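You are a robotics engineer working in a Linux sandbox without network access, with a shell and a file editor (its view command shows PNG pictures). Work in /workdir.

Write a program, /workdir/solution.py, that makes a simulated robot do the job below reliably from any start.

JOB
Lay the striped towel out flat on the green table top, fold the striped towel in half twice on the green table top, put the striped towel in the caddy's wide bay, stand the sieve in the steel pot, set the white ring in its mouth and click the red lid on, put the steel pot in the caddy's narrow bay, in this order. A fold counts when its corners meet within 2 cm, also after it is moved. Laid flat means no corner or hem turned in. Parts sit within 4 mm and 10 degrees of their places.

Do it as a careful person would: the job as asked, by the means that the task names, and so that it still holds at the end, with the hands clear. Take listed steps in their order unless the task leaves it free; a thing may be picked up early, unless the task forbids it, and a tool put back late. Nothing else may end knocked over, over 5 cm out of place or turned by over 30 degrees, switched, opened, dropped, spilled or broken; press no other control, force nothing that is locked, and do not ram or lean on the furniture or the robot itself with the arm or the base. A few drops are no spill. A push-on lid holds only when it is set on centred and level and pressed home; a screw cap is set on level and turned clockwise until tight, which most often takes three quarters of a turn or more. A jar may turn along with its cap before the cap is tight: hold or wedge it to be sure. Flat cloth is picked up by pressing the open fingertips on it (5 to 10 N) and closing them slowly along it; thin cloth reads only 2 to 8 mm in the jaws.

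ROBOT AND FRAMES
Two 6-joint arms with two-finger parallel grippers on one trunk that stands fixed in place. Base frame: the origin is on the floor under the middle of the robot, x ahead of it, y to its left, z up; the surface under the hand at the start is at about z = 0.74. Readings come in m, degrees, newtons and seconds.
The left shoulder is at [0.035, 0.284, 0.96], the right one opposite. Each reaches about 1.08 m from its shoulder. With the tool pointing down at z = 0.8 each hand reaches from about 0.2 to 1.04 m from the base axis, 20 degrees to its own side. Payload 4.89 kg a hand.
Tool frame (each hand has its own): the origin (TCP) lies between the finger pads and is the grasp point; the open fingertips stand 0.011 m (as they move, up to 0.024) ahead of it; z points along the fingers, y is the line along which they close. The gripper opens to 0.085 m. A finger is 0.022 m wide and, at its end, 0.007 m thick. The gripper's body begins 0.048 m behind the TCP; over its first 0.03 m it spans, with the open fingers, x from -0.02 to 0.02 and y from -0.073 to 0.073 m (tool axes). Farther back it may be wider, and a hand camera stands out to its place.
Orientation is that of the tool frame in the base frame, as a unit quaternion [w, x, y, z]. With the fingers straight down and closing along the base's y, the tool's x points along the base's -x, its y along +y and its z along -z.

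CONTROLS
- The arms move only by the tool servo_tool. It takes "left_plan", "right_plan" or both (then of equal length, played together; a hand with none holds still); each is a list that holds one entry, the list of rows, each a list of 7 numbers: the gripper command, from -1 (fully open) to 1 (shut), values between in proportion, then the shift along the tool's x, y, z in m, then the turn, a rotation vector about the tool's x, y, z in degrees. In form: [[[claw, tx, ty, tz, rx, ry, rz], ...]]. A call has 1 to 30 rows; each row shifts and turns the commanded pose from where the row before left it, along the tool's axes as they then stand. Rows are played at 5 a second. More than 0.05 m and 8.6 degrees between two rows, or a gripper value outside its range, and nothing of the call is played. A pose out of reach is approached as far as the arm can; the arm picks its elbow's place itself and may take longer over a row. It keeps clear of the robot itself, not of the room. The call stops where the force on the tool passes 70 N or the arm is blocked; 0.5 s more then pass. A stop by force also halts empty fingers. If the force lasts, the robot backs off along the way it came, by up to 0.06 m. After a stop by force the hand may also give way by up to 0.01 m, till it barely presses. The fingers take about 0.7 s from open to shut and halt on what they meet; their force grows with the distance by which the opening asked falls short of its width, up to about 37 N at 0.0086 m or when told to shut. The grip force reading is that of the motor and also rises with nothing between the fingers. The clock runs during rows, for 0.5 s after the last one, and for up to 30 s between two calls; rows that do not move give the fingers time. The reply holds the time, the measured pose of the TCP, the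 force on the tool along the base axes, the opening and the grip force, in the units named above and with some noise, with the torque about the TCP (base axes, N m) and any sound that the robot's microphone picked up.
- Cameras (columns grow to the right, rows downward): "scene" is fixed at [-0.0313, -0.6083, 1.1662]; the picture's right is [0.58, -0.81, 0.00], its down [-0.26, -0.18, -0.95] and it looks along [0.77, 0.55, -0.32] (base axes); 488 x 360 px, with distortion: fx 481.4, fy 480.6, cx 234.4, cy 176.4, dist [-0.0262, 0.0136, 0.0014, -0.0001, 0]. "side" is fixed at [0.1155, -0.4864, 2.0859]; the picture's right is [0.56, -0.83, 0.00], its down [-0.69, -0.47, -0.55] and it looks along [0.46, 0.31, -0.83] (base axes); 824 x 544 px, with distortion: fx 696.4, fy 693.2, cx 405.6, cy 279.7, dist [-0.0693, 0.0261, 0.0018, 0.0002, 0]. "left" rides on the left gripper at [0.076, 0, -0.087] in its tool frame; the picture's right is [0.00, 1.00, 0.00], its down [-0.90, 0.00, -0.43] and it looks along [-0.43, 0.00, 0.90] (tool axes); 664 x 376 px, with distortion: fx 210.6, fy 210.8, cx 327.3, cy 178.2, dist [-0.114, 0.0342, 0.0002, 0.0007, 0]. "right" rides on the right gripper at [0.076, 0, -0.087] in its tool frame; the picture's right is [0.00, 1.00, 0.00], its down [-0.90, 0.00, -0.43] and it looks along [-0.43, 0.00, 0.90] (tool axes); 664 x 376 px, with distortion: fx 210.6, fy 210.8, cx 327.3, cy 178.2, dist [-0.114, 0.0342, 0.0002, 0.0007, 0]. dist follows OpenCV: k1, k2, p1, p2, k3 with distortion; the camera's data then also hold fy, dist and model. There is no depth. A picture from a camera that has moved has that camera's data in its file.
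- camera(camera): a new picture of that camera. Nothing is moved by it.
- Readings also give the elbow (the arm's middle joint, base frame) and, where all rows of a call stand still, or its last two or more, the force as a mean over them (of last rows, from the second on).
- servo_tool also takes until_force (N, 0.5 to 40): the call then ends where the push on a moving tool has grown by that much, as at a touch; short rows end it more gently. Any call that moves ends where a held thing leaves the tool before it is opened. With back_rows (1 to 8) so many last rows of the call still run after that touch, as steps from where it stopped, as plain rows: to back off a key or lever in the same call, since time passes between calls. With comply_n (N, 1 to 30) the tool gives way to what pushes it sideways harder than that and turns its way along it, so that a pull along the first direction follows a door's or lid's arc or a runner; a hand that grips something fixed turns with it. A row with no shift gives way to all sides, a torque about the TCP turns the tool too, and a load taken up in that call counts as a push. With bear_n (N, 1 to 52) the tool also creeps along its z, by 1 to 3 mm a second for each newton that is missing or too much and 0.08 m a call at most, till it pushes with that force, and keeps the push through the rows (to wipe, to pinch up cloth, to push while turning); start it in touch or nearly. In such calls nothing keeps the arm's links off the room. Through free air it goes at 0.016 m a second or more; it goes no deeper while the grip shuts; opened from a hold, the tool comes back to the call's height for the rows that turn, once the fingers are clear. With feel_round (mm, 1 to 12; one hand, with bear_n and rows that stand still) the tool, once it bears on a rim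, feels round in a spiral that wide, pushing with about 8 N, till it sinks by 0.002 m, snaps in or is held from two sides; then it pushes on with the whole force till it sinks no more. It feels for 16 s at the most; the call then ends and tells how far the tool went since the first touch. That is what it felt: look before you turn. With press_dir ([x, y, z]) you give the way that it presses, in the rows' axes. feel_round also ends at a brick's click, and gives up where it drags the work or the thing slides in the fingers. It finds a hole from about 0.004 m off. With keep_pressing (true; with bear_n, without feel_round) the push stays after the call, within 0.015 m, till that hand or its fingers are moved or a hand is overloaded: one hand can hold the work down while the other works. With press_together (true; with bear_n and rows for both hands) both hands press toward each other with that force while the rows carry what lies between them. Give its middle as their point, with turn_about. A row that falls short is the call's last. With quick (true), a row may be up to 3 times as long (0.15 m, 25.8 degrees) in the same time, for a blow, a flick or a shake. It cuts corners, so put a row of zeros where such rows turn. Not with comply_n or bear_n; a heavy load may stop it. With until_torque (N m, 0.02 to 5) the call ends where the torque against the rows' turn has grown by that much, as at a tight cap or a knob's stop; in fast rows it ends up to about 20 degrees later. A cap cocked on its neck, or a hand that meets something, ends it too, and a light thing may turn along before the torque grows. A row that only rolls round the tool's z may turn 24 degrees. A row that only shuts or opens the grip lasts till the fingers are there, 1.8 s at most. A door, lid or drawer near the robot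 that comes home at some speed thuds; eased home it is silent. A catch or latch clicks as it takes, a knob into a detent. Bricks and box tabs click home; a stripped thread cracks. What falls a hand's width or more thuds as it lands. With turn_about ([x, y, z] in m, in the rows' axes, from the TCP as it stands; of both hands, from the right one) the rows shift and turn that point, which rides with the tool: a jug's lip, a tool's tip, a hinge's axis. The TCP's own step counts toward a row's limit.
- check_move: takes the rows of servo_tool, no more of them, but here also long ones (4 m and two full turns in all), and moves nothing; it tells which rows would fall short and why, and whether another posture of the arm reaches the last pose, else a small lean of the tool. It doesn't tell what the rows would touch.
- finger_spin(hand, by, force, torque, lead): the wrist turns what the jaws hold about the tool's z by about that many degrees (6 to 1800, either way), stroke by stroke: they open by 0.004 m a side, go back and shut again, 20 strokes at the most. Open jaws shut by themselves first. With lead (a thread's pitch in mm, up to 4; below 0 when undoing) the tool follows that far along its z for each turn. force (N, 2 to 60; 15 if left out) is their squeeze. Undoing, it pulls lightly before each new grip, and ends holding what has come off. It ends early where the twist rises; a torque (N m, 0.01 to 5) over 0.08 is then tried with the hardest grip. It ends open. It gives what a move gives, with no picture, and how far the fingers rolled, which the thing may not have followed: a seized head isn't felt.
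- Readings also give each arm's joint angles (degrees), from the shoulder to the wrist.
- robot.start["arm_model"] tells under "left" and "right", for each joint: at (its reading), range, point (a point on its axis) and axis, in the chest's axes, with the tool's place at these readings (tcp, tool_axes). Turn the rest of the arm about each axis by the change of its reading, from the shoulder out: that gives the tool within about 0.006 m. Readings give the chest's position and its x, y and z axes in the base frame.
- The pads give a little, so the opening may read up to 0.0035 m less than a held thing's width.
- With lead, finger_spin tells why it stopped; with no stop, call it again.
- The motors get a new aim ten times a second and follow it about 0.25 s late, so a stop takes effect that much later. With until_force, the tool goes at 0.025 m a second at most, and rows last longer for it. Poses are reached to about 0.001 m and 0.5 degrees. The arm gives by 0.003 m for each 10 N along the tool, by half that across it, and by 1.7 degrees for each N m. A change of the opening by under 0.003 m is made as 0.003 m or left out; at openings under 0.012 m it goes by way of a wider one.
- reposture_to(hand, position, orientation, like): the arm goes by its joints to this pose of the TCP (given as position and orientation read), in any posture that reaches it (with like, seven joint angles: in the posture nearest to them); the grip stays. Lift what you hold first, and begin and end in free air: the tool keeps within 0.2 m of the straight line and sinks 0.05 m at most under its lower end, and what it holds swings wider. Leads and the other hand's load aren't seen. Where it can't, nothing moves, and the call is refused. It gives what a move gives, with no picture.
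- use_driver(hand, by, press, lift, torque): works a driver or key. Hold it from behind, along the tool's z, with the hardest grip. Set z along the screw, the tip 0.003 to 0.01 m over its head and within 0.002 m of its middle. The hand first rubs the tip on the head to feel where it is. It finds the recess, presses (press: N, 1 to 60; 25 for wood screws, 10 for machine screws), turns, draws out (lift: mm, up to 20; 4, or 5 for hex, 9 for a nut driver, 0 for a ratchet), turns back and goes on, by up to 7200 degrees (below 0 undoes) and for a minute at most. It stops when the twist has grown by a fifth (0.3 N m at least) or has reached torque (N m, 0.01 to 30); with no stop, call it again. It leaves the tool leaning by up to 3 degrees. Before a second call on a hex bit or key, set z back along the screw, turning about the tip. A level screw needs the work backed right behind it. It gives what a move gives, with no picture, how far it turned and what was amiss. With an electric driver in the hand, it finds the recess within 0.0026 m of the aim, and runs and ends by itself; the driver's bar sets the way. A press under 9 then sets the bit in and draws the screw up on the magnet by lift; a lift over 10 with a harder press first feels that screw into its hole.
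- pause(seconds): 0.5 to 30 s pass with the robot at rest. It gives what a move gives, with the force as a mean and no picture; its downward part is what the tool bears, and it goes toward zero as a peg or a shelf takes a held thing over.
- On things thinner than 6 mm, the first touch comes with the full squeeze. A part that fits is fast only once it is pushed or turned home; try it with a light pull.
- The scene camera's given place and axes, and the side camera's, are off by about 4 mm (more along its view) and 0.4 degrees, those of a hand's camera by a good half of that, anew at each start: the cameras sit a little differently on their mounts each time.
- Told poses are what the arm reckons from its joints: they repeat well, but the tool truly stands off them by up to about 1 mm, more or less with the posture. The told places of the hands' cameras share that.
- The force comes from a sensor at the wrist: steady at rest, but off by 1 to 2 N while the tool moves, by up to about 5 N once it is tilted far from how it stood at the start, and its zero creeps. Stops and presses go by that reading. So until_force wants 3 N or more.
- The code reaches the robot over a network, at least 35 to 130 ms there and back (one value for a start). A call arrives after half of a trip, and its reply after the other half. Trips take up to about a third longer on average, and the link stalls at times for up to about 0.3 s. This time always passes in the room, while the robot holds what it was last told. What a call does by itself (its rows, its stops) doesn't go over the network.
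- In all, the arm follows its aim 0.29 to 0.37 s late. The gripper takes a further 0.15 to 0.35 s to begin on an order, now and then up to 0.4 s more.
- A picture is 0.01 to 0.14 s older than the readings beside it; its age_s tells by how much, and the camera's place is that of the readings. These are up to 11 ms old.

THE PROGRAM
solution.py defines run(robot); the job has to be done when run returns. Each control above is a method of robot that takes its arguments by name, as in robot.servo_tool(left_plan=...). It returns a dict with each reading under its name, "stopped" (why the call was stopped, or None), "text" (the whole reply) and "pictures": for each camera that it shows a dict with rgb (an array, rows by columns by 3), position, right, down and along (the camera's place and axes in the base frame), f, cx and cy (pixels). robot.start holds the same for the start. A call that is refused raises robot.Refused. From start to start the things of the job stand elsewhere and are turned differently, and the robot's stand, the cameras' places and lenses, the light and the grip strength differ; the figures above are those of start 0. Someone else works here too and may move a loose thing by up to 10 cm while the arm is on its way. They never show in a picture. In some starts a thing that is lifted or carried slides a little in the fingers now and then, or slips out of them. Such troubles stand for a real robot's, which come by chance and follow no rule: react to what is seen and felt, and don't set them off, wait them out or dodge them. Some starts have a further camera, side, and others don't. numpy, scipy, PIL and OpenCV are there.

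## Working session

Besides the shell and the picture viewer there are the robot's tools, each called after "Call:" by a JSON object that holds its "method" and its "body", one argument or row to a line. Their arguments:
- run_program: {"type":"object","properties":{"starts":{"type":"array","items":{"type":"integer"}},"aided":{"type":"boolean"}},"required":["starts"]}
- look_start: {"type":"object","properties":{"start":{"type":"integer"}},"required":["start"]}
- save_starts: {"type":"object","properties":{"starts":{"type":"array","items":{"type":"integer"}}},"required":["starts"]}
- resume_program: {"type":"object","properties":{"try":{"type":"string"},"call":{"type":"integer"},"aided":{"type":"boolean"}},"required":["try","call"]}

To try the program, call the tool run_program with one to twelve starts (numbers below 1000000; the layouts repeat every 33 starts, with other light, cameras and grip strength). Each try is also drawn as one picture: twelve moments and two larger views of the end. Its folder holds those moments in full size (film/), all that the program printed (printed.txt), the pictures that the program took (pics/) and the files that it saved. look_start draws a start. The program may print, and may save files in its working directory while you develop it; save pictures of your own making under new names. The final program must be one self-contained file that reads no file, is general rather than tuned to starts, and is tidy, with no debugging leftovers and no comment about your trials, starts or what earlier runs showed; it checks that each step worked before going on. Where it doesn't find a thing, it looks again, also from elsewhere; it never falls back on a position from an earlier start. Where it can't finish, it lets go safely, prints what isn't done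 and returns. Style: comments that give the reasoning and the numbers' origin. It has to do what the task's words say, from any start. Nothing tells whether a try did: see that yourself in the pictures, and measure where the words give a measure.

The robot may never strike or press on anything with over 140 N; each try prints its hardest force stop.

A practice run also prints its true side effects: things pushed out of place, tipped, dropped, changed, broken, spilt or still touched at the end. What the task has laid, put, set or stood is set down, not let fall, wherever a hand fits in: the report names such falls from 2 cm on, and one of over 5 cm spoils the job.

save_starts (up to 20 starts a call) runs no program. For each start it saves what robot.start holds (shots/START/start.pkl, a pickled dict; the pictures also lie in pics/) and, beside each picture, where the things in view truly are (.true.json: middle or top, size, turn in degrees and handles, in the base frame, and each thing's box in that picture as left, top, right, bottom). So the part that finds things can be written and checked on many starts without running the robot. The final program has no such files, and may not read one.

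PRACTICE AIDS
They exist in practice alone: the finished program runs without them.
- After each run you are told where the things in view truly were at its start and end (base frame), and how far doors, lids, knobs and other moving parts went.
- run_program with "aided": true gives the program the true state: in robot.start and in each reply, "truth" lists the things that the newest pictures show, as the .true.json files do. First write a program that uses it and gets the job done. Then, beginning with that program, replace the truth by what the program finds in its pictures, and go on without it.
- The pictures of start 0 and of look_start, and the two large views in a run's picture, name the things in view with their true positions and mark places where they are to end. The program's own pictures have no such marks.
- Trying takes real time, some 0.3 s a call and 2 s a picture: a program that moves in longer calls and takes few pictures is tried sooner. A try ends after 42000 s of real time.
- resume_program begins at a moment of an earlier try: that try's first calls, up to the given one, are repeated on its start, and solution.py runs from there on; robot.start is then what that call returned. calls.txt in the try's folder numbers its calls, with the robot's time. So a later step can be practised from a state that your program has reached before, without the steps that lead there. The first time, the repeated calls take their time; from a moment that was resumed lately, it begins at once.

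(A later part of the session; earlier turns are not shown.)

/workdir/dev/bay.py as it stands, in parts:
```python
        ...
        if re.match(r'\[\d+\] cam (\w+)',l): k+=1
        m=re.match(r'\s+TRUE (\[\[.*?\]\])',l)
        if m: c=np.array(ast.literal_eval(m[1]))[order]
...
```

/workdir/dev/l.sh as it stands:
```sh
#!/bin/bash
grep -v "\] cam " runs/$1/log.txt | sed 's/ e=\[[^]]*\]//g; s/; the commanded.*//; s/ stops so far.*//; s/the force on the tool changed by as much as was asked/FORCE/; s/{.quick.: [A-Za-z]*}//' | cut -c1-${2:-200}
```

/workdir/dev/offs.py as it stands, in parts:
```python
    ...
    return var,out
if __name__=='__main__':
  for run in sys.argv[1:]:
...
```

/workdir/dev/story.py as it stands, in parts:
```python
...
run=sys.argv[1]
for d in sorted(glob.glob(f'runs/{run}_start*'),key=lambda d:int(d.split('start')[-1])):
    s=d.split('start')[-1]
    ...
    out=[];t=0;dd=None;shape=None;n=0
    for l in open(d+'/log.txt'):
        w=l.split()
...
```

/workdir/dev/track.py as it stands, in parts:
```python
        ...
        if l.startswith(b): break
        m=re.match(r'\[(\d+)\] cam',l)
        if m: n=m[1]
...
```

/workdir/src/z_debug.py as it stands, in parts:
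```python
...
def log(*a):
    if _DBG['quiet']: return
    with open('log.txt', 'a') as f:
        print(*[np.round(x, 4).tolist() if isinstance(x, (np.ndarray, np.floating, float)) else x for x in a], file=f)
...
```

```bash
cd /workdir; cat > dev/offs2.py <<'EOF'
# offs2.py RUN.. : per attempt, corner offsets (mm) in the towel's own axes. Layers bottom->top: far-left, near-left, near-right, far-right
import sys,glob,re,numpy as np,ast
np.set_printoptions(linewidth=200,suppress=True)
r=lambda v:np.round(1000*np.asarray(v)).astype(int).tolist()
def attempts(d):
    last=None; out=[]; shape=None; n=None; var={}
    for l in open(d+'/log.txt'):
        if l.startswith('{'): var=ast.literal_eval(l)
        m=re.match(r'\s+TRUE (\[\[.*?\]\])',l)
        if m: last=np.array(ast.literal_eval(m[1]))
        m=re.match(r'\[(\d+)\] cam',l)
        if m: n=int(m[1])
        w=l.split()[0] if l.split() else ''
        if w=='FLAT': out.append([])
        if w in('FLAT','FOLD1','TURNED','FOLD2','TURNED2','STOWED'): out[-1].append([w,last,l,n,None]); shape=None
        if w=='shape?' and out and out[-1]:
            e=out[-1][-1]
            if e[3]==n and e[4] is None: e[4]=l.strip()[7:]
            shape=(n,l.strip()[7:])
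        if w in('FLAT','STOWED','FOLD1','FOLD2') and out[-1][-1][4] is None and prev_shape and prev_shape[0]==n: out[-1][-1][4]=prev_shape[1]
        if w=='shape?': prev_shape=(n,l.strip()[7:])
        elif 'prev_shape' not in dir(): prev_shape=None
    return var,out
def order_of(f):
    o=np.argsort(f[:,0]); near=sorted(o[:2],key=lambda i:f[i,1]); far=sorted(o[2:],key=lambda i:f[i,1])
    return [far[1],near[1],near[0],far[0]]
if __name__=='__main__':
  for run in sys.argv[1].split(','):
    for d in sorted(glob.glob(f'runs/{run}_start*'),key=lambda d:int(d.split('start')[-1])):
        s=d.split('start')[-1]
        if sys.argv[2:] and s not in sys.argv[2:]: continue
        var,atts=attempts(d)
        for k,st in enumerate(atts):
            if st[0][1] is None: continue
            o=order_of(st[0][1]); print(f'{s}.{k}',{a:b for a,b in var.items() if a not in('limit','redo')} or '')
            for w,c,l,n,shape in st:
                c=c[o]; sh=(shape or '').replace('0.','.')
                if w=='FLAT': print(f'   FLAT[{n}] z',r(c[:,2]-0.74),'sides',r([np.linalg.norm(c[i]-c[(i+1)%4]) for i in range(4)]),sh)
                elif w=='FOLD1': print(f'   F1[{n}] L',r(c[1]-c[0]),'R',r(c[2]-c[3]),'zb',r(c[[0,3],2]-0.74),sh)
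                elif w!='TURNED':
                    # u = towards the open end
                    sg=np.array([1,1,1]) if w=='FOLD2' else np.array([-1,-1,1])
                    print(f'   {w}[{n}]',[r((x-c[0])*sg) for x in c[1:]],'z0',r(c[0,2]-0.74),'max',r(np.linalg.norm(c[:,None]-c,axis=-1).max()),l.split()[1] if w=='STOWED' else '',sh if w!='TURNED2' else '')
EOF
python3 dev/offs2.py 025
```

```text
198.0 
   FLAT[47] z [2, 1, 1, 2] sides [273, 415, 276, 409] 1 [.2724, .2779, .4082, .4175] .0053 .0014
   F1[71] L [-20, -4, 19] R [-6, 2, 10] zb [2, 1] 1 [.1378, .1383, .4044, .4177] .0073 .0026
   FOLD2[97] [[1, 1, 9], [11, 5, 6], [14, 5, 14]] z0 1 max 20  2 [.1378, .1386, .2055, .209] .0042 .0026
   TURNED2[105] [[1, -1, 6], [11, 3, 3], [14, 2, 11]] z0 1 max 18  
   STOWED[126] [[2, -2, 5], [6, 3, 5], [6, 2, 10]] z0 6 max 12 True 4 [.1324, .1364, .2015, .2044] .0041 .0009
200.0 
   FLAT[29] z [3, 1, 1, 14] sides [275, 417, 271, 409] 1 [.2768, .2819, .4164, .4204] .0037 .0012
   F1[53] L [4, 0, 1] R [-9, -6, -3] zb [2, 12] 1 [.1401, .1405, .4102, .424] .0073 .0048
   FOLD2[81] [[1, -3, 2], [16, 12, 0], [7, 3, 2]] z0 1 max 21  2 [.1407, .1407, .2127, .2133] .0103 .0087
   TURNED2[89] [[0, -4, 2], [17, 9, 0], [7, 1, 2]] z0 1 max 21  
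   STOWED[110] [[-19, -9, 10], [-5, 10, 6], [-20, -3, 12]] z0 6 max 24 False 4 [.1332, .1402, .1974, .2075] .0149 .0209
200.1 
   FLAT[186] z [1, 3, 1, 6] sides [277, 412, 273, 407] 1 [.2786, .2798, .4188, .4189] .0058 .0013
   F1[210] L [1, -3, 5] R [-3, 6, 9] zb [1, 4] 1 [.1395, .1422, .4128, .4268] .008 .0031
   FOLD2[236] [[-2, -2, 1], [-1, -1, 2], [-1, -1, 5]] z0 1 max 5  2 [.1394, .1426, .2108, .2108] .004 .0034
   TURNED2[244] [[-2, -3, 1], [-2, -2, 2], [-2, -3, 5]] z0 1 max 6  
   STOWED[265] [[-4, -2, 1], [-14, -2, 3], [-16, -2, 9]] z0 6 max 18 False 4 [.1353, .1354, .1899, .2067] .0117 .0133
200.2 
   FLAT[357] z [1, 8, 2, 10] sides [274, 411, 271, 402] 1 [.2775, .2805, .4106, .4189] .006 .003
   F1[381] L [0, -5, 2] R [-2, -2, 5] zb [1, 10] 1 [.1397, .1402, .4183, .4198] .0067 .0029
   FOLD2[409] [[-4, -1, 1], [3, 1, 1], [-5, -3, 4]] z0 1 max 9  2 [.142, .142, .2123, .2125] .0075 .0041
   TURNED2[417] [[-5, -1, 1], [1, -1, 2], [-8, -3, 4]] z0 1 max 9  
203.0 
   FLAT[27] z [14, 4, 1, 14] sides [265, 415, 271, 391] 1 [.2663, .2829, .3992, .4206] .0082 .0013
   F1[51] L [2, -5, 5] R [-5, -6, 0] zb [1, 3] 1 [.14, .1417, .4077, .4203] .0092 .0002
   FOLD2[77] [[-6, -5, 2], [21, 8, 0], [12, 3, 0]] z0 1 max 30  2 [.1413, .1419, .2126, .2173] .0088 .0053
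203.1 
   FLAT[111] z [2, 10, 1, 3] sides [275, 412, 276, 413] 1 [.278, .278, .4147, .4161] .0042 .001
   F1[135] L [-4, -3, 2] R [-2, 1, 9] zb [1, 3] 1 [.1372, .1407, .4133, .4243] .0072 .001
   FOLD2[159] [[-3, 3, 2], [8, 5, 0], [7, 3, 7]] z0 1 max 11  2 [.1378, .1422, .211, .2113] .0038 .0035
   TURNED2[167] [[-3, 4, 2], [9, 4, 1], [7, 2, 6]] z0 1 max 12  
   STOWED[188] [[-27, -9, 2], [-13, -11, 6], [-18, -14, 11]] z0 6 max 29 True 4 [.1338, .1367, .1929, .1976] .0099 .0157
205.0 
   FLAT[58] z [2, 1, 1, 9] sides [275, 415, 273, 407] 1 [.276, .2761, .4083, .4162] .0064 .001
   F1[82] L [-2, -2, 3] R [-3, 0, 4] zb [3, 5] 1 [.1374, .1412, .4108, .4181] .0056 .0029
   FOLD2[106] [[-3, 2, 2], [13, 6, 0], [8, 2, 2]] z0 1 max 17  2 [.1361, .1398, .2064, .2104] .0053 .003
   TURNED2[114] [[-3, 3, 2], [13, 4, 0], [8, 1, 2]] z0 1 max 16  
   STOWED[137] [[-12, -1, -2], [5, 2, 1], [-2, -3, 3]] z0 18 max 18 True 4 [.1366, .1438, .1973, .1992] .0075 .005
208.0 
   FLAT[57] z [12, 1, 1, 2] sides [272, 415, 275, 403] 1 [.2712, .2722, .4053, .4088] .0061 .0013
   F1[81] L [3, -4, -4] R [-2, 8, 9] zb [12, 1] 1 [.136, .1363, .4069, .4105] .0071 .005
   FOLD2[105] [[-7, -3, -2], [3, 7, -1], [7, 5, 9]] z0 6 max 20  2 [.1375, .1395, .2009, .2084] .0064 .0043
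   TURNED2[113] [[-7, -4, -3], [2, 2, -1], [7, 2, 9]] z0 8 max 19  
   STOWED[134] [[-7, -4, -3], [-9, 1, -2], [-5, 3, 11]] z0 14 max 16 True 4 [.1384, .142, .2057, .2089] .0114 .0126
211.0 
   FLAT[39] z [8, 1, 1, 16] sides [277, 418, 269, 411] 1 [.2726, .2791, .4144, .4149] .0057 .0004
   F1[63] L [3, -5, 1] R [-8, -1, 3] zb [2, 8] 1 [.138, .1382, .4132, .4203] .0064 .003
   FOLD2[89] [[-4, -3, 1], [5, 12, 1], [0, 3, 2]] z0 1 max 17  2 [.1398, .14, .2037, .2134] .0053 .003
   TURNED2[97] [[-5, -3, 1], [6, 11, 1], [-1, 4, 2]] z0 1 max 18  
   STOWED[118] [[-22, -6, 9], [-9, 8, 5], [-15, 3, 16]] z0 6 max 25 False 4 [.1363, .1419, .2017, .2111] .0115 .0209
211.1 
   FLAT[155] z [15, 5, 8, 18] sides [268, 413, 264, 405] 1 [.2757, .2776, .405, .4149] .0051 .001
   F1[179] L [-3, -4, 2] R [-11, 2, -5] zb [1, 11] 1 [.1381, .1386, .4079, .4194] .0065 .0012
   FOLD2[205] [[-4, 3, 2], [4, 18, 3], [3, 4, 2]] z0 1 max 19  2 [.1375, .1406, .2048, .2141] .0035 .0036
   TURNED2[213] [[-4, 3, 2], [5, 17, 3], [2, 3, 2]] z0 1 max 18  
   STOWED[234] [[-11, 2, 2], [-4, 16, 4], [-11, 4, 3]] z0 6 max 17 True 4 [.1416, .1427, .2033, .2081] .0123 .013
212.0 
   FLAT[47] z [9, 2, 6, 19] sides [266, 416, 262, 406] 1 [.2741, .2767, .4079, .4165] .0056 .0013
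   F1[71] L [2, -10, 7] R [-11, 6, -5] zb [1, 10] 1 [.1333, .1435, .4071, .4236] .0077 .0041
   FOLD2[99] [[-10, -5, 2], [2, 14, 6], [0, 2, 2]] z0 1 max 23  2 [.1337, .1456, .1998, .2193] .0188 .002
212.1 
   FLAT[124] z [4, 4, 4, 8] sides [276, 415, 274, 410] 1 [.2774, .2784, .4122, .4171] .0039 .0005
   F1[148] L [0, 1, 2] R [-13, 4, 13] zb [3, 1] 1 [.1365, .1417, .4065, .4236] .0096 .001
   FOLD2[174] [[1, 0, 2], [11, 17, 2], [10, 3, 1]] z0 1 max 20  2 [.1339, .1418, .2043, .2183] .0183 .0043
212.2 
   FLAT[218] z [5, 9, 1, 1] sides [272, 416, 275, 411] 1 [.2762, .2775, .4115, .417] .0045 .001
   F1[242] L [0, -9, 2] R [-9, 16, 21] zb [1, 1] 1 [.138, .1382, .4115, .4224] .007 .005
   FOLD2[268] [[-8, -1, 2], [-41, 27, 3], [-1, 1, 14]] z0 1 max 49  2 [.1392, .1406, .2092, .2094] .0033 .0033
   TURNED2[276] [[-8, -1, 2], [-39, 32, 3], [-2, 0, 12]] z0 1 max 51  
   STOWED[297] [[-13, 0, 2], [-43, 29, 4], [-13, 4, 24]] z0 6 max 52 True 4 [.1354, .1412, .208, .2081] .0121 .0132
213.0 
   FLAT[47] z [1, 1, 1, 4] sides [274, 415, 276, 409] 1 [.2777, .2783, .4126, .4185] .0065 .0011
   F1[71] L [-2, -8, 3] R [-3, 13, 11] zb [1, 1] 1 [.1381, .1382, .4105, .4215] .0065 .0041
   FOLD2[97] [[-8, 1, 2], [6, 3, 0], [12, 3, 1]] z0 1 max 20  2 [.1372, .1418, .2039, .215] .0041 .0003
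   TURNED2[105] [[-8, 2, 2], [5, 3, 0], [10, 0, 1]] z0 1 max 18  
   STOWED[166] [[-7, 2, 2], [6, 5, 0], [10, 2, 4]] z0 1 max 17 False 
213.1 
   FLAT[220] z [1, 1, 4, 4] sides [275, 415, 274, 409] 1 [.2769, .2788, .4153, .4193] .0072 .0019
   F1[244] L [-7, 3, 9] R [-4, 3, 2] zb [1, 2] 1 [.1374, .1412, .4116, .4266] .0069 .003
   FOLD2[268] [[1, 6, 1], [13, 6, 0], [16, 4, 1]] z0 1 max 17  2 [.1387, .1414, .2078, .2171] .0034 .0037
213.2 
   FLAT[373] z [3, 1, 1, 9] sides [273, 415, 271, 405] 1 [.278, .2781, .4082, .4176] .0061 .001
   F1[397] L [-4, -1, 4] R [-5, 1, 1] zb [2, 10] 1 [.1395, .1402, .413, .4204] .0071 .0012
215.0 
   FLAT[49] z [2, 1, 1, 2] sides [274, 417, 276, 410] 1 [.2753, .2763, .4086, .4172] .0056 .0001
   F1[73] L [7, -5, 7] R [-1, 4, 7] zb [1, 1] 1 [.1378, .141, .4076, .4176] .0081 .003
   FOLD2[99] [[-3, -8, 3], [-3, -5, 4], [-2, -7, 10]] z0 1 max 12  2 [.138, .1392, .2053, .2073] .0033 .0027
   TURNED2[107] [[-4, -7, 3], [-4, -4, 4], [-4, -7, 9]] z0 1 max 12  
   STOWED[128] [[-5, -5, 5], [-11, -2, 5], [-15, -4, 10]] z0 6 max 18 False 4 [.1369, .1386, .2078, .2124] .0112 .0185
215.1 
   FLAT[196] z [7, 13, 1, 1] sides [258, 404, 275, 411] 1 [.2718, .2772, .4103, .4164] .0108 .0012
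   F1[220] L [-21, -16, 15] R [-55, -6, 27] zb [6, 1] 1 [.1138, .1376, .4092, .4222] .0108 .0069
215.2 
   FLAT[296] z [17, 5, 1, 13] sides [266, 413, 262, 402] 1 [.2745, .2793, .3996, .4128] .01 .001
   F1[320] L [-15, 7, -13] R [-8, 18, 8] zb [15, 9] 1 [.1345, .1435, .4098, .4203] .0061 -.0012
   FOLD2[346] [[4, 20, -8], [-13, 9, -7], [-2, 3, 0]] z0 10 max 22  2 [.1391, .1404, .204, .2071] .0047 .0052
   TURNED2[354] [[6, 20, -8], [-12, 10, -8], [-3, 3, 0]] z0 10 max 22  
   STOWED[375] [[0, 17, -10], [-29, 8, -9], [-17, 4, 9]] z0 18 max 31 False 4 [.135, .1456, .2102, .2149] .0094 .0252
217.0 
   FLAT[66] z [16, 2, 1, 19] sides [269, 415, 269, 409] 1 [.2748, .2797, .414, .414] .006 .001
   F1[90] L [-3, -2, 6] R [-6, 5, 0] zb [7, 8] 1 [.1371, .1382, .4081, .4172] .0067 .0012
   FOLD2[118] [[-2, 3, 1], [5, 8, 1], [3, 2, 2]] z0 3 max 9  2 [.1367, .1397, .2064, .2117] .0035 .0043
   TURNED2[126] [[-3, 0, 1], [-1, 6, 2], [1, -2, 2]] z0 2 max 8  
   TURNED2[132] [[-3, 1, 1], [1, 7, 2], [-1, -5, 1]] z0 2 max 12  
   TURNED2[138] [[-3, 1, 1], [1, 7, 2], [-2, -5, 1]] z0 2 max 12  
   STOWED[159] [[55, -35, 3], [56, -35, 5], [47, -45, 2]] z0 6 max 66 True 4 [.1334, .1399, .1983, .2056] .0048 .0073
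217.1 
   FLAT[226] z [6, 1, 1, 11] sides [267, 416, 274, 403] 1 [.2711, .2808, .4044, .4153] .0077 .0011
   F1[250] L [4, -5, 6] R [0, 4, 0] zb [4, 10] 1 [.1371, .1405, .4074, .4155] .008 .001
   FOLD2[278] [[-3, -6, 1], [3, 6, 2], [-2, 1, 2]] z0 3 max 13  2 [.1369, .141, .2018, .211] .0061 .006
   TURNED2[286] [[4, -6, 0], [-2, 3, 0], [1, -7, 2]] z0 3 max 11  
   TURNED2[292] [[3, -7, 0], [-1, 3, 0], [0, -9, 2]] z0 3 max 12  
   TURNED2[298] [[1, -8, 0], [0, 3, 1], [-2, -9, 2]] z0 3 max 12  
   STOWED[315] [[7, -2, 2], [8, 9, -4], [10, 9, 3]] z0 -73 max 14 False 4 [.1162, .1295, .1396, .1439] .004 inf
218.0 
   FLAT[28] z [3, 1, 1, 9] sides [277, 418, 275, 411] 1 [.2754, .2803, .4197, .4202] .0058 .0028
   F1[52] L [-4, -1, 3] R [-2, 0, 2] zb [2, 2] 1 [.1362, .1442, .4093, .4256] .0103 .001
   FOLD2[76] [[1, 3, 1], [16, 4, 1], [14, 2, 4]] z0 1 max 17  2 [.1389, .1417, .2078, .2162] .0029 .0046
   TURNED2[84] [[2, 4, 1], [16, 2, 2], [14, 1, 4]] z0 1 max 16  
   STOWED[105] [[0, 3, 2], [8, 0, 4], [4, -2, 4]] z0 6 max 9 True 4 [.1341, .1369, .2033, .21] .0047 .0037
218.1 
   FLAT[317] z [14, 1, 3, 2] sides [270, 417, 274, 406] 1 [.2787, .2795, .4121, .4201] .0059 .0024
   F1[341] L [-1, -4, 0] R [-2, 3, 1] zb [6, 2] 1 [.1422, .1422, .4134, .4256] .0072 .0032
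   FOLD2[365] [[0, 4, 1], [13, 6, 2], [15, 5, 3]] z0 2 max 16  2 [.1367, .1421, .215, .2155] .0047 .005
   TURNED2[373] [[-1, 3, 1], [13, 3, 1], [14, 2, 3]] z0 2 max 15  
219.0 
   FLAT[59] z [1, 1, 1, 1] sides [273, 418, 275, 403] 1 [.2757, .2775, .4082, .4187] .0055 .0014
   F1[83] L [5, -7, 3] R [-4, 6, 9] zb [1, 1] 1 [.1373, .1403, .407, .4203] .0062 .005
   FOLD2[107] [[-5, -5, 1], [6, 4, 0], [7, 3, 7]] z0 1 max 16  2 [.1374, .1418, .2058, .21] .0034 .0038
   TURNED2[115] [[-6, -5, 1], [6, 3, 0], [6, 1, 7]] z0 1 max 15  
   STOWED[138] [[-17, -5, 1], [-9, 1, 2], [-11, 0, 5]] z0 6 max 18 False 4 [.1402, .1441, .1848, .2049] .0071 .008
219.1 
   FLAT[173] z [5, 1, 1, 13] sides [264, 413, 267, 400] 1 [.2728, .2775, .4058, .4166] .0089 .001
   F1[197] L [1, -4, 9] R [-6, 1, -2] zb [1, 9] 1 [.135, .1389, .4076, .4147] .0069 .003
   FOLD2[221] [[-5, -2, 7], [0, 7, 10], [0, -1, 8]] z0 1 max 12  2 [.1389, .1407, .2063, .2108] .0038 .0031
   TURNED2[229] [[-4, -1, 4], [-1, 6, 7], [-2, -1, 5]] z0 1 max 9  
   STOWED[250] [[-5, 0, 6], [-7, 7, 8], [-10, 0, 6]] z0 7 max 13 True 4 [.1376, .1393, .2059, .2065] .0049 .0108
```

```bash
cd /workdir; bash dev/l.sh 025_start200 220 | sed -n '/^TURNED2/,/^STOWED/p' | head -60
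```

```text
TURNED2 -189.4623
shape? 4 [0.1371, 0.1392, 0.2122, 0.2159] 0.011 0.0106
shape? 4 [0.1371, 0.1392, 0.2122, 0.2159] 0.011 0.0106
caddy 0.012
caddy [0.892, -0.203] [-0.0, -1.0] [0.00989999994635582, 0.08940000087022781, 0.3684999942779541, 0.0812000036239624]
caddy 0.0635
caddy [0.7834, -0.1843] [0.6508, -0.7593] [0.08240000158548355, 0.0, 0.0, 0.08879999816417694]
[90] t=154.3 +2.2 6 rows  | r [0.8682, -0.2052, 1.0315] F=[-0.7, -0.5, 0.2] w=0.0852
   TRUE [[0.633, 0.246, 0.743], [0.623, 0.238, 0.741], [0.64, 0.251, 0.743], [0.64, 0.247, 0.741]] open 0.27 top 0.764 d01,23,03,12,02,13 [13, 4, 7, 21, 9, 19]
caddy 0.006
caddy [0.903, -0.201] [-0.0, -1.0] [0.014299999922513962, 0.06019999831914902, 0.7458999752998352, 0.10409999638795853]
[92] t=156.6 +2.3 7 rows  | r [0.6755, 0.1782, 0.8212] F=[-1.1, -0.4, 1.0] w=0.0
   TRUE [[0.633, 0.246, 0.743], [0.623, 0.238, 0.741], [0.64, 0.251, 0.743], [0.64, 0.247, 0.741]] open 0.27 top 0.764 d01,23,03,12,02,13 [13, 4, 7, 21, 9, 19]
   corner [0.6344, 0.1121] vs guess [1.0, 2.0] vs true [11.0, -126.0] bare 0.7222
[94] t=158.2 +1.6 4 rows  | r [0.6767, 0.1803, 0.7704] F=[-1.0, -1.6, 0.4] w=0.0
[95] t=160.3 +2.1 7 rows {'bear_n': 5} | r [0.63, 0.1791, 0.7672] F=[0.3, -0.8, 4.3] w=0.0
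[96] t=161.4 +1.1 2 rows  | r [0.6287, 0.1782, 0.8248] F=[-1.4, -0.7, -0.1] w=0.0
edge [np.float64(0.607)] [[0.6016, 0.1921]] 1.8573
   lean right 90
[97] t=163.7 +2.3 7 rows  | r [0.5574, 0.1902, 0.7532] F=[1.7, 2.6, 5.4] w=0.0748
[98] t=165.9 +2.2 8 rows  | r [0.586, 0.191, 0.7772] F=[1.4, 1.7, 4.8] w=0.0748
   TRUE [[0.588, 0.245, 0.742], [0.578, 0.237, 0.738], [0.594, 0.25, 0.742], [0.594, 0.246, 0.74]] open 0.27 top 0.764 d01,23,03,12,02,13 [13, 4, 6, 21, 8, 18]
[100] t=169.3 +3.4 9 rows  | r [0.5763, 0.1912, 0.7428] F=[1.4, 2.2, 5.6] w=0.004
   TRUE [[0.588, 0.246, 0.742], [0.578, 0.237, 0.737], [0.594, 0.25, 0.742], [0.593, 0.247, 0.74]] open 0.27 top 0.764 d01,23,03,12,02,13 [14, 4, 5, 21, 7, 18]
[102] t=176.2 +6.9 30 rows  | r [1.0052, -0.1528, 1.0452] F=[-0.6, 0.7, 2.0] w=0.004
[103] t=177.3 +1.1 2 rows  | r [1.0051, -0.1524, 1.0451] F=[-0.3, 0.6, 2.0] w=0.004
   TRUE [[1.009, -0.099, 1.029], [1.001, -0.107, 1.037], [1.01, -0.094, 1.025], [1.005, -0.098, 1.025]] open 0.06 top 1.04 d01,23,03,12,02,13 [14, 6, 6, 20, 6, 16]
[105] t=181.8 +4.5 19 rows  | r [0.8212, -0.1525, 0.7829] F=[0.0, 0.6, 3.8] w=0.004
   TRUE [[0.829, -0.097, 0.772], [0.818, -0.107, 0.775], [0.829, -0.095, 0.765], [0.809, -0.111, 0.756]] open 0.23 top 0.78 d01,23,03,12,02,13 [15, 27, 29, 19, 7, 21]
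[107] t=184.6 +2.8 8 rows  | r [0.8012, -0.1523, 0.8522] F=[-0.9, 0.0, 2.2] w=0.02
   TRUE [[0.817, -0.096, 0.758], [0.802, -0.109, 0.752], [0.816, -0.09, 0.756], [0.797, -0.099, 0.746]] open 0.25 top 0.766 d01,23,03,12,02,13 [21, 23, 24, 24, 6, 13]
[109] t=187.0 +2.4 8 rows  | r [0.8773, -0.2016, 1.0321] F=[-0.4, -1.0, 0.6] w=0.0848
   TRUE [[0.817, -0.096, 0.758], [0.802, -0.109, 0.752], [0.816, -0.09, 0.756], [0.797, -0.099, 0.746]] open 0.25 top 0.766 d01,23,03,12,02,13 [21, 23, 24, 24, 6, 13]
caddy 0.006
caddy [0.903, -0.201] [-0.0, -1.0] [0.0, 0.0, 0.7749000191688538, 0.0]
shape? 4 [0.1332, 0.1402, 0.1974, 0.2075] 0.0149 0.0209
STOWED False
TURNED2 -189.023
shape? 4 [0.1368, 0.1405, 0.2056, 0.2092] 0.0041 0.0026
shape? 4 [0.1368, 0.1405, 0.2056, 0.2092] 0.0041 0.0026
[245] t=443.9 +2.2 6 rows  | r [0.8768, -0.2006, 1.0346] F=[-0.6, 0.3, 0.6] w=0.0852
   TRUE [[0.631, 0.241, 0.746], [0.631, 0.24, 0.743], [0.631, 0.241, 0.742], [0.629, 0.238, 0.741]] open 0.26 top 0.756 d01,23,03,12,02,13 [3, 4, 6, 1, 4, 3]
caddy 0.006
caddy [0.903, -0.201] [-0.0, -1.0] [0.012900000438094139, 0.05730000138282776, 0.7307000160217285, 0.0892999991774559]
[247] t=446.3 +2.4 7 rows  | r [0.6763, 0.1731, 0.8209] F=[-0.9, -1.0, 0.7] w=0.0
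   TRUE [[0.631, 0.241, 0.746], [0.631, 0.24, 0.743], [0.631, 0.241, 0.742], [0.629, 0.238, 0.741]] open 0.26 top 0.756 d01,23,03,12,02,13 [3, 4, 6, 1, 4, 3]
   corner [0.6391, 0.102] vs guess [5.0, -2.0] vs true [10.0, -136.0] bare 0.7222
[249] t=447.9 +1.6 4 rows  | r [0.6814, 0.1708, 0.7713] F=[-0.8, 0.4, 1.4] w=0.0
[250] t=450.0 +2.1 7 rows {'bear_n': 5} | r [0.6293, 0.1692, 0.7669] F=[1.2, 0.0, 6.4] w=0.0
[251] t=451.0 +1.0 2 rows  | r [0.6276, 0.1694, 0.8249] F=[-0.5, -0.7, 0.8] w=0.0
edge [np.float64(0.6074999999999998)] [[0.6021, 0.182]] 2.1454
   lean right 90
[252] t=453.1 +2.1 7 rows  | r [0.5589, 0.1807, 0.7535] F=[1.7, 2.6, 5.3] w=0.0756
[253] t=455.4 +2.3 8 rows  | r [0.5862, 0.1817, 0.7776] F=[1.9, 2.2, 5.4] w=0.0756
   TRUE [[0.58, 0.239, 0.741], [0.582, 0.238, 0.734], [0.581, 0.238, 0.732], [0.586, 0.232, 0.724]] open 0.26 top 0.756 d01,23,03,12,02,13 [7, 11, 19, 2, 9, 12]
[255] t=458.6 +3.2 9 rows  | r [0.5777, 0.1813, 0.7438] F=[1.3, 2.0, 6.2] w=0.004
   TRUE [[0.578, 0.239, 0.743], [0.579, 0.236, 0.736], [0.578, 0.237, 0.733], [0.583, 0.231, 0.726]] open 0.26 top 0.756 d01,23,03,12,02,13 [8, 10, 19, 3, 10, 12]
[257] t=466.2 +7.6 30 rows  | r [1.0, -0.1508, 1.0432] F=[-0.7, 1.0, 3.0] w=0.0044
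[258] t=468.2 +2.0 2 rows  | r [1.0007, -0.1518, 1.0429] F=[-0.4, 0.8, 3.0] w=0.0044
   TRUE [[0.994, -0.097, 1.038], [0.987, -0.101, 1.033], [0.984, -0.101, 1.032], [0.981, -0.108, 1.025]] open 0.07 top 1.044 d01,23,03,12,02,13 [9, 10, 21, 3, 12, 12]
```

```bash
cd /workdir; CROP=60,330,170,490 python3 dev/pick2.py 025 6 0.9 'TURNED2' 0 1,2,3,4,5,6 198 200 203 211 218 219; python3 -c "
import cv2; print(cv2.imread('/workdir/dev/m.png').shape)"
```

```text
(1458, 1728, 3)
```

View /workdir/dev/m.png

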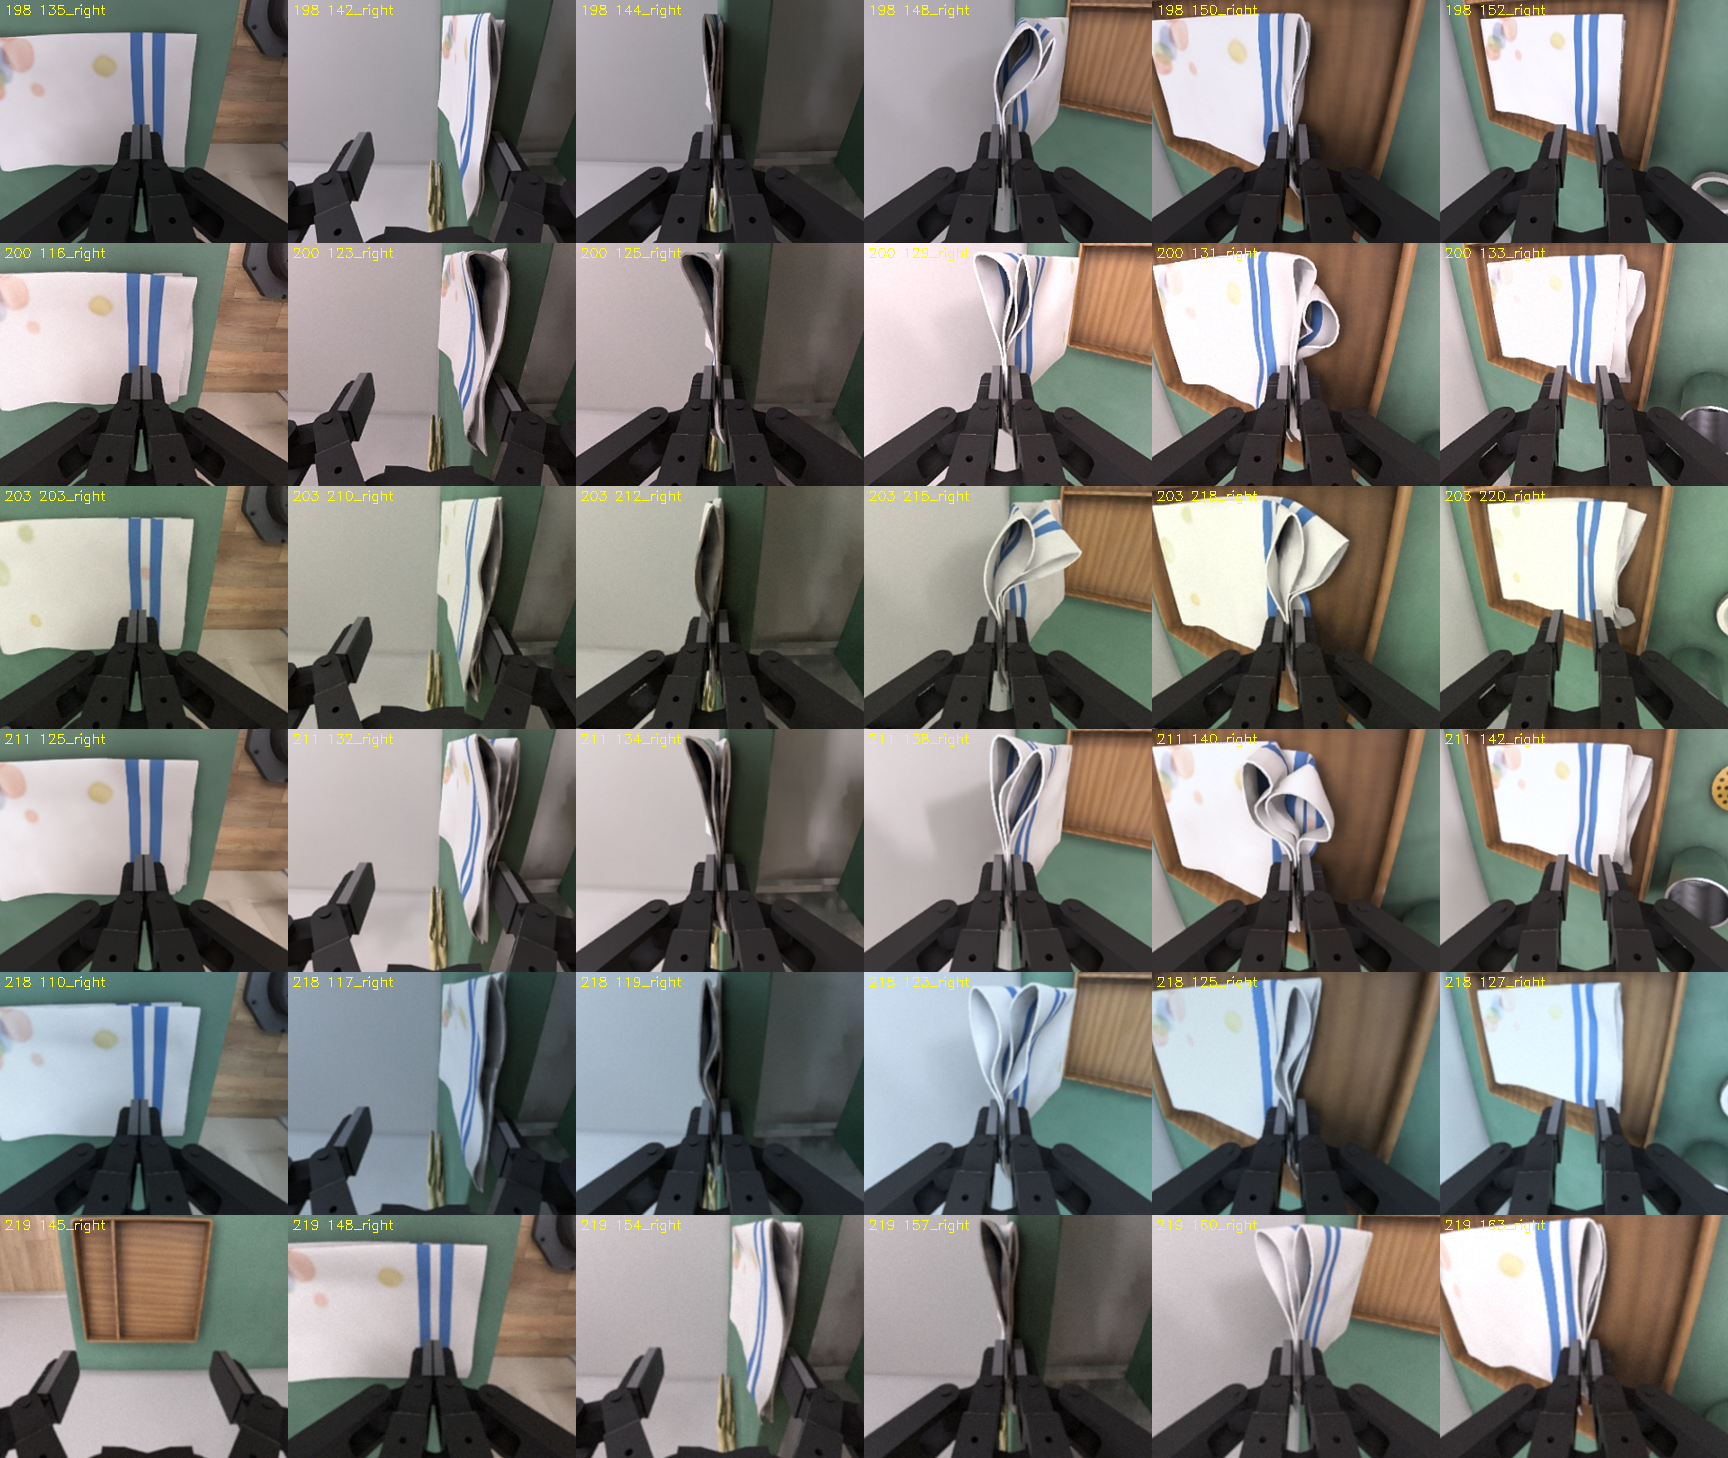

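```bash
cd /workdir; cat > dev/track2.py <<'EOF'
# track2.py RUN FROM TO [starts]: per attempt, corners (bottom->top) relative to the right/left TCP at each picture between two marks
import sys,glob,re,numpy as np,ast
sys.path.insert(0,'dev'); from offs2 import order_of,r
run,a,b=sys.argv[1:4]
for d in sorted(glob.glob(f'runs/{run}_start*'),key=lambda d:int(d.split('start')[-1])):
    if sys.argv[4:] and d.split('start')[-1] not in sys.argv[4:]: continue
    on=False; prev=None; k=-1; tcp=None; last=None; w=None
    for l in open(d+'/log.txt'):
        if l.startswith('FLAT'): k+=1; o=order_of(last); on=False
        if l.startswith(a) and not on: on=True; print(d.split('start')[-1],k)
        if l.startswith(b): on=False
        m=re.search(r'\| [rl] (\[.*?\]).* w=([\d.]+)',l)
        if m: tcp=np.array(ast.literal_eval(m[1])); w=m[2]
        m=re.match(r'\[(\d+)\] cam',l)
        if m: n=m[1]
        m=re.match(r'\s+TRUE (\[\[.*?\]\])',l)
        if m:
            last=np.array(ast.literal_eval(m[1]))
            if on and m[1]!=prev:
                c=last[o]; print('  ',n,'tcp',r(tcp),w,'|',*[r(x-tcp) for x in c],'max',r(np.linalg.norm(c[:,None]-c,axis=-1).max()))
            prev=m[1]
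EOF
python3 dev/track2.py 025 TURNED2 STOWED
```

```text
198 0
   115 tcp [586, 183, 777] 0.0751 | [8, 61, -37] [7, 61, -33] [-3, 58, -35] [-6, 59, -28] max 17
   117 tcp [576, 183, 744] 0.0039 | [18, 62, -6] [15, 62, -3] [6, 57, -6] [3, 59, 2] max 17
   120 tcp [1006, -202, 1042] 0.0039 | [-9, 57, -24] [3, 60, -18] [-4, 56, -11] [5, 59, -4] max 24
   122 tcp [824, -204, 784] 0.0039 | [-2, 59, -30] [0, 59, -20] [-5, 56, -16] [-3, 58, -13] max 17
   124 tcp [804, -204, 854] 0.02 | [17, 60, -108] [15, 62, -103] [11, 56, -103] [11, 57, -98] max 12
200 0
   99 tcp [586, 191, 777] 0.0748 | [8, 55, -37] [8, 59, -35] [-8, 46, -39] [2, 54, -35] max 21
   101 tcp [576, 191, 743] 0.004 | [17, 56, -3] [18, 59, -1] [2, 46, -6] [12, 55, -1] max 21
   104 tcp [1005, -152, 1045] 0.004 | [0, 54, -20] [5, 58, -20] [-4, 45, -8] [4, 53, -16] max 20
   106 tcp [821, -152, 783] 0.004 | [-12, 41, -27] [8, 57, -18] [-3, 46, -8] [8, 55, -11] max 29
   108 tcp [801, -152, 852] 0.02 | [-4, 53, -106] [15, 62, -96] [1, 43, -100] [16, 56, -94] max 24
200 1
   254 tcp [586, 182, 778] 0.0756 | [0, 50, -54] [-5, 56, -46] [-4, 56, -44] [-6, 57, -37] max 19
   256 tcp [578, 181, 744] 0.004 | [5, 50, -18] [0, 56, -11] [1, 55, -8] [0, 58, -1] max 19
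   259 tcp [1001, -152, 1043] 0.0044 | [-20, 44, -18] [-17, 51, -11] [-14, 51, -10] [-7, 55, -5] max 21
   261 tcp [824, -152, 786] 0.0044 | [-24, 34, -22] [-21, 46, -14] [-15, 48, -15] [-7, 56, -8] max 31
   263 tcp [804, -152, 856] 0.0204 | [-16, 53, -110] [-12, 55, -109] [-2, 55, -107] [0, 55, -101] max 18
200 2
   427 tcp [587, 186, 779] 0.0756 | [7, 52, -38] [12, 53, -37] [5, 53, -37] [14, 55, -34] max 10
   429 tcp [579, 185, 744] 0.0032 | [16, 52, -3] [21, 53, -2] [14, 54, -2] [22, 56, 1] max 9
203 1
   177 tcp [587, 178, 777] 0.0756 | [3, 58, -42] [6, 54, -39] [-6, 55, -39] [-4, 56, -32] max 12
   179 tcp [579, 178, 743] 0.0041 | [9, 58, -7] [13, 55, -4] [2, 56, -2] [3, 56, 3] max 12
   182 tcp [1001, -205, 1039] 0.0041 | [-9, 55, -13] [-3, 52, -18] [-5, 55, -8] [3, 56, -6] max 14
   184 tcp [823, -205, 783] 0.0043 | [-25, 41, -15] [-4, 50, -26] [-6, 55, -10] [-2, 55, -9] max 28
   186 tcp [804, -205, 852] 0.0204 | [-12, 42, -106] [14, 51, -104] [1, 53, -100] [6, 56, -95] max 29
205 0
   126 tcp [583, 187, 777] 0.0751 | [9, 56, -39] [12, 54, -37] [-2, 52, -44] [2, 56, -39] max 16
   128 tcp [575, 186, 743] 0.0041 | [16, 56, -4] [19, 54, -2] [2, 53, -3] [7, 56, -1] max 17
   131 tcp [1004, -202, 1048] 0.0035 | [1, 56, -19] [4, 54, -23] [-2, 51, -5] [3, 55, -9] max 19
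   133 tcp [819, -203, 785] 0.0035 | [-6, 52, -26] [9, 53, -25] [1, 52, -5] [5, 56, -9] max 22
   135 tcp [799, -203, 855] 0.0197 | [14, 52, -97] [26, 53, -99] [9, 50, -96] [16, 55, -94] max 18
208 0
   123 tcp [582, 183, 776] 0.0747 | [3, 53, -28] [10, 56, -31] [1, 51, -28] [-4, 51, -20] max 18
   125 tcp [573, 182, 742] 0.004 | [10, 54, 1] [17, 57, 0] [8, 51, 1] [4, 52, 5] max 15
   128 tcp [1007, -200, 1043] 0.004 | [-3, 52, -16] [6, 56, -20] [1, 50, -13] [8, 51, -3] max 18
   130 tcp [826, -202, 783] 0.004 | [0, 53, -15] [6, 54, -20] [2, 49, -14] [6, 51, -5] max 15
   132 tcp [807, -202, 853] 0.02 | [12, 52, -99] [19, 56, -102] [21, 51, -101] [17, 49, -88] max 16
211 0
   107 tcp [581, 197, 777] 0.0749 | [2, 57, -38] [7, 60, -37] [-3, 46, -39] [3, 54, -35] max 17
   109 tcp [572, 197, 742] 0.0038 | [11, 57, -5] [15, 60, -4] [4, 46, -6] [11, 53, -3] max 18
   112 tcp [1003, -200, 1045] 0.0038 | [-14, 51, -21] [6, 60, -15] [-1, 47, -6] [10, 55, -9] max 27
   114 tcp [820, -201, 784] 0.0038 | [-17, 39, -30] [8, 59, -13] [1, 47, -7] [9, 44, 8] max 46
   116 tcp [800, -201, 852] 0.0198 | [-3, 59, -106] [18, 65, -97] [6, 51, -101] [12, 56, -90] max 25
211 1
   223 tcp [582, 194, 777] 0.0749 | [6, 60, -40] [10, 56, -37] [0, 43, -35] [4, 56, -38] max 18
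   225 tcp [572, 194, 743] 0.0038 | [16, 59, -5] [20, 57, -3] [11, 43, -1] [13, 53, -3] max 17
   228 tcp [1005, -197, 1045] 0.0035 | [0, 56, -16] [5, 55, -21] [6, 43, -13] [8, 56, -14] max 15
   230 tcp [821, -200, 784] 0.0035 | [-7, 54, -19] [3, 55, -23] [5, 43, -14] [7, 56, -18] max 17
   232 tcp [801, -200, 853] 0.0195 | [8, 59, -107] [19, 57, -105] [12, 43, -103] [19, 55, -104] max 17
212 2
   286 tcp [582, 182, 778] 0.0747 | [2, 61, -43] [9, 61, -39] [40, 30, -34] [3, 62, -26] max 50
   288 tcp [573, 182, 744] 0.004 | [10, 62, -6] [15, 61, 0] [47, 33, 0] [11, 61, 9] max 47
   291 tcp [998, -153, 1039] 0.004 | [6, 61, -10] [11, 60, -17] [19, 32, -44] [13, 61, -9] max 47
   293 tcp [817, -153, 782] 0.004 | [-5, 59, -18] [6, 61, -21] [32, 33, -33] [12, 55, 3] max 48
   295 tcp [798, -153, 851] 0.02 | [8, 62, -105] [21, 62, -103] [51, 33, -101] [21, 58, -81] max 52
213 0
   115 tcp [584, 184, 778] 0.0752 | [9, 57, -37] [16, 55, -34] [4, 54, -38] [-1, 56, -37] max 17
   117 tcp [576, 184, 743] 0.0028 | [19, 57, -3] [26, 56, 0] [14, 53, -4] [8, 56, 6] max 19
   124 tcp [725, 165, 978] 0.0848 | [-87, 77, -237] [-80, 76, -235] [-93, 74, -237] [-98, 76, -234] max 18
   134 tcp [584, 184, 777] 0.0752 | [9, 57, -37] [16, 55, -34] [4, 54, -39] [-1, 56, -36] max 17
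   136 tcp [576, 184, 743] 0.0032 | [18, 57, -3] [25, 55, 0] [12, 53, -4] [7, 56, 8] max 20
   143 tcp [722, 166, 977] 0.0848 | [-85, 76, -236] [-78, 74, -234] [-91, 73, -236] [-96, 75, -233] max 18
   153 tcp [585, 181, 778] 0.0748 | [7, 59, -39] [14, 57, -36] [1, 55, -41] [-3, 58, -37] max 17
   155 tcp [576, 181, 743] 0.0032 | [17, 59, -3] [24, 58, 0] [12, 54, -5] [6, 58, 6] max 19
   162 tcp [722, 166, 977] 0.0848 | [-88, 73, -236] [-81, 71, -234] [-94, 68, -236] [-98, 71, -232] max 17
215 0
   117 tcp [585, 195, 777] 0.0756 | [-6, 46, -41] [-3, 54, -36] [-2, 51, -35] [-3, 53, -28] max 15
   119 tcp [576, 194, 743] 0.0043 | [2, 46, -7] [5, 53, -1] [6, 51, 0] [6, 53, 7] max 16
   122 tcp [1012, -198, 1042] 0.0043 | [-13, 43, -10] [-3, 53, -9] [-2, 50, -8] [7, 54, -7] max 23
   124 tcp [833, -200, 784] 0.0043 | [-13, 43, -10] [0, 53, -9] [0, 50, -7] [10, 53, -4] max 26
   126 tcp [813, -200, 854] 0.0205 | [-3, 50, -108] [2, 55, -103] [8, 52, -103] [12, 54, -98] max 18
215 2
   364 tcp [586, 194, 777] 0.0752 | [-1, 55, -32] [-6, 35, -36] [12, 45, -35] [3, 52, -28] max 21
   366 tcp [577, 193, 743] 0.004 | [9, 55, 6] [3, 36, 2] [23, 49, 0] [12, 55, 7] max 24
   369 tcp [1010, -202, 1042] 0.004 | [8, 53, -9] [4, 34, -4] [13, 48, -25] [14, 54, -11] max 26
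   371 tcp [829, -202, 782] 0.004 | [-9, 49, -15] [3, 35, -5] [12, 44, -30] [8, 45, 3] max 33
   373 tcp [809, -202, 852] 0.0201 | [2, 54, -94] [2, 37, -104] [31, 46, -103] [19, 50, -85] max 31
217 0
   132 tcp [753, 186, 976] 0.0852 | [-95, 50, -234] [-92, 49, -233] [-96, 44, -232] [-94, 55, -233] max 12
   138 tcp [746, 200, 973] 0.0852 | [-85, 66, -231] [-82, 65, -230] [-86, 59, -229] [-83, 71, -230] max 12
   148 tcp [629, 187, 776] 0.0752 | [10, 36, -72] [-10, 36, -59] [-16, 33, -53] [-22, 46, -47] max 42
   150 tcp [621, 184, 742] 0.0056 | [30, 34, -41] [24, 33, -32] [-10, 33, -17] [-8, 48, -20] max 47
   153 tcp [1051, -203, 1042] 0.0052 | [-12, -1, -63] [-15, 16, -33] [-13, 33, -12] [-6, 51, -12] max 73
   155 tcp [872, -203, 782] 0.0056 | [44, 8, -36] [-3, 31, -36] [-10, 37, -23] [-2, 52, -26] max 64
   157 tcp [852, -202, 851] 0.0204 | [65, 10, -105] [10, 45, -102] [9, 45, -100] [18, 55, -103] max 66
217 1
   292 tcp [754, 190, 976] 0.0852 | [-92, 7, -233] [-95, 14, -233] [-91, 4, -233] [-92, 16, -231] max 12
   298 tcp [787, 254, 979] 0.0852 | [-135, -10, -236] [-136, -2, -236] [-135, -13, -235] [-133, -1, -234] max 12
   315 tcp [772, 277, 979] 0.0848 | [-116, 91, -312] [-123, 93, -310] [-124, 82, -316] [-126, 82, -309] max 14
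218 0
   94 tcp [586, 183, 778] 0.0751 | [6, 52, -39] [5, 48, -37] [-9, 50, -38] [-6, 51, -36] max 15
   96 tcp [577, 183, 743] 0.0039 | [16, 52, -3] [13, 49, -2] [0, 51, -2] [3, 52, 0] max 16
   99 tcp [1012, -200, 1041] 0.0039 | [0, 51, -18] [2, 47, -16] [-3, 50, -5] [0, 51, -7] max 13
   101 tcp [830, -200, 782] 0.0039 | [-1, 50, -22] [2, 48, -18] [-6, 50, -9] [-1, 52, -8] max 14
   103 tcp [810, -201, 851] 0.02 | [14, 52, -105] [14, 49, -103] [6, 52, -101] [10, 54, -101] max 9
218 1
219 0
   127 tcp [583, 189, 777] 0.0752 | [8, 55, -39] [13, 60, -36] [2, 52, -39] [2, 53, -32] max 14
   129 tcp [574, 189, 743] 0.004 | [16, 55, -6] [21, 60, -2] [10, 52, -6] [10, 54, 3] max 14
   132 tcp [1006, -199, 1044] 0.004 | [-3, 54, -21] [5, 59, -26] [-1, 51, -19] [7, 54, -14] max 13
   134 tcp [822, -200, 782] 0.004 | [-10, 49, -25] [6, 59, -26] [-1, 51, -20] [8, 55, -11] max 24
   136 tcp [803, -200, 852] 0.02 | [5, 54, -106] [22, 59, -105] [14, 53, -104] [16, 54, -101] max 18
219 1
   239 tcp [582, 195, 777] 0.0752 | [0, 53, -42] [3, 53, -35] [-1, 46, -32] [1, 53, -33] max 12
   241 tcp [574, 195, 743] 0.0045 | [8, 54, -8] [10, 53, -2] [7, 46, 1] [9, 54, 1] max 12
   244 tcp [1002, -200, 1041] 0.004 | [-12, 45, -13] [6, 54, -14] [7, 47, -9] [7, 55, -10] max 22
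   246 tcp [823, -200, 784] 0.004 | [-10, 50, -22] [2, 53, -16] [7, 47, -9] [6, 55, -10] max 22
   248 tcp [803, -200, 853] 0.02 | [7, 54, -106] [12, 54, -100] [14, 47, -98] [17, 54, -100] max 13
```

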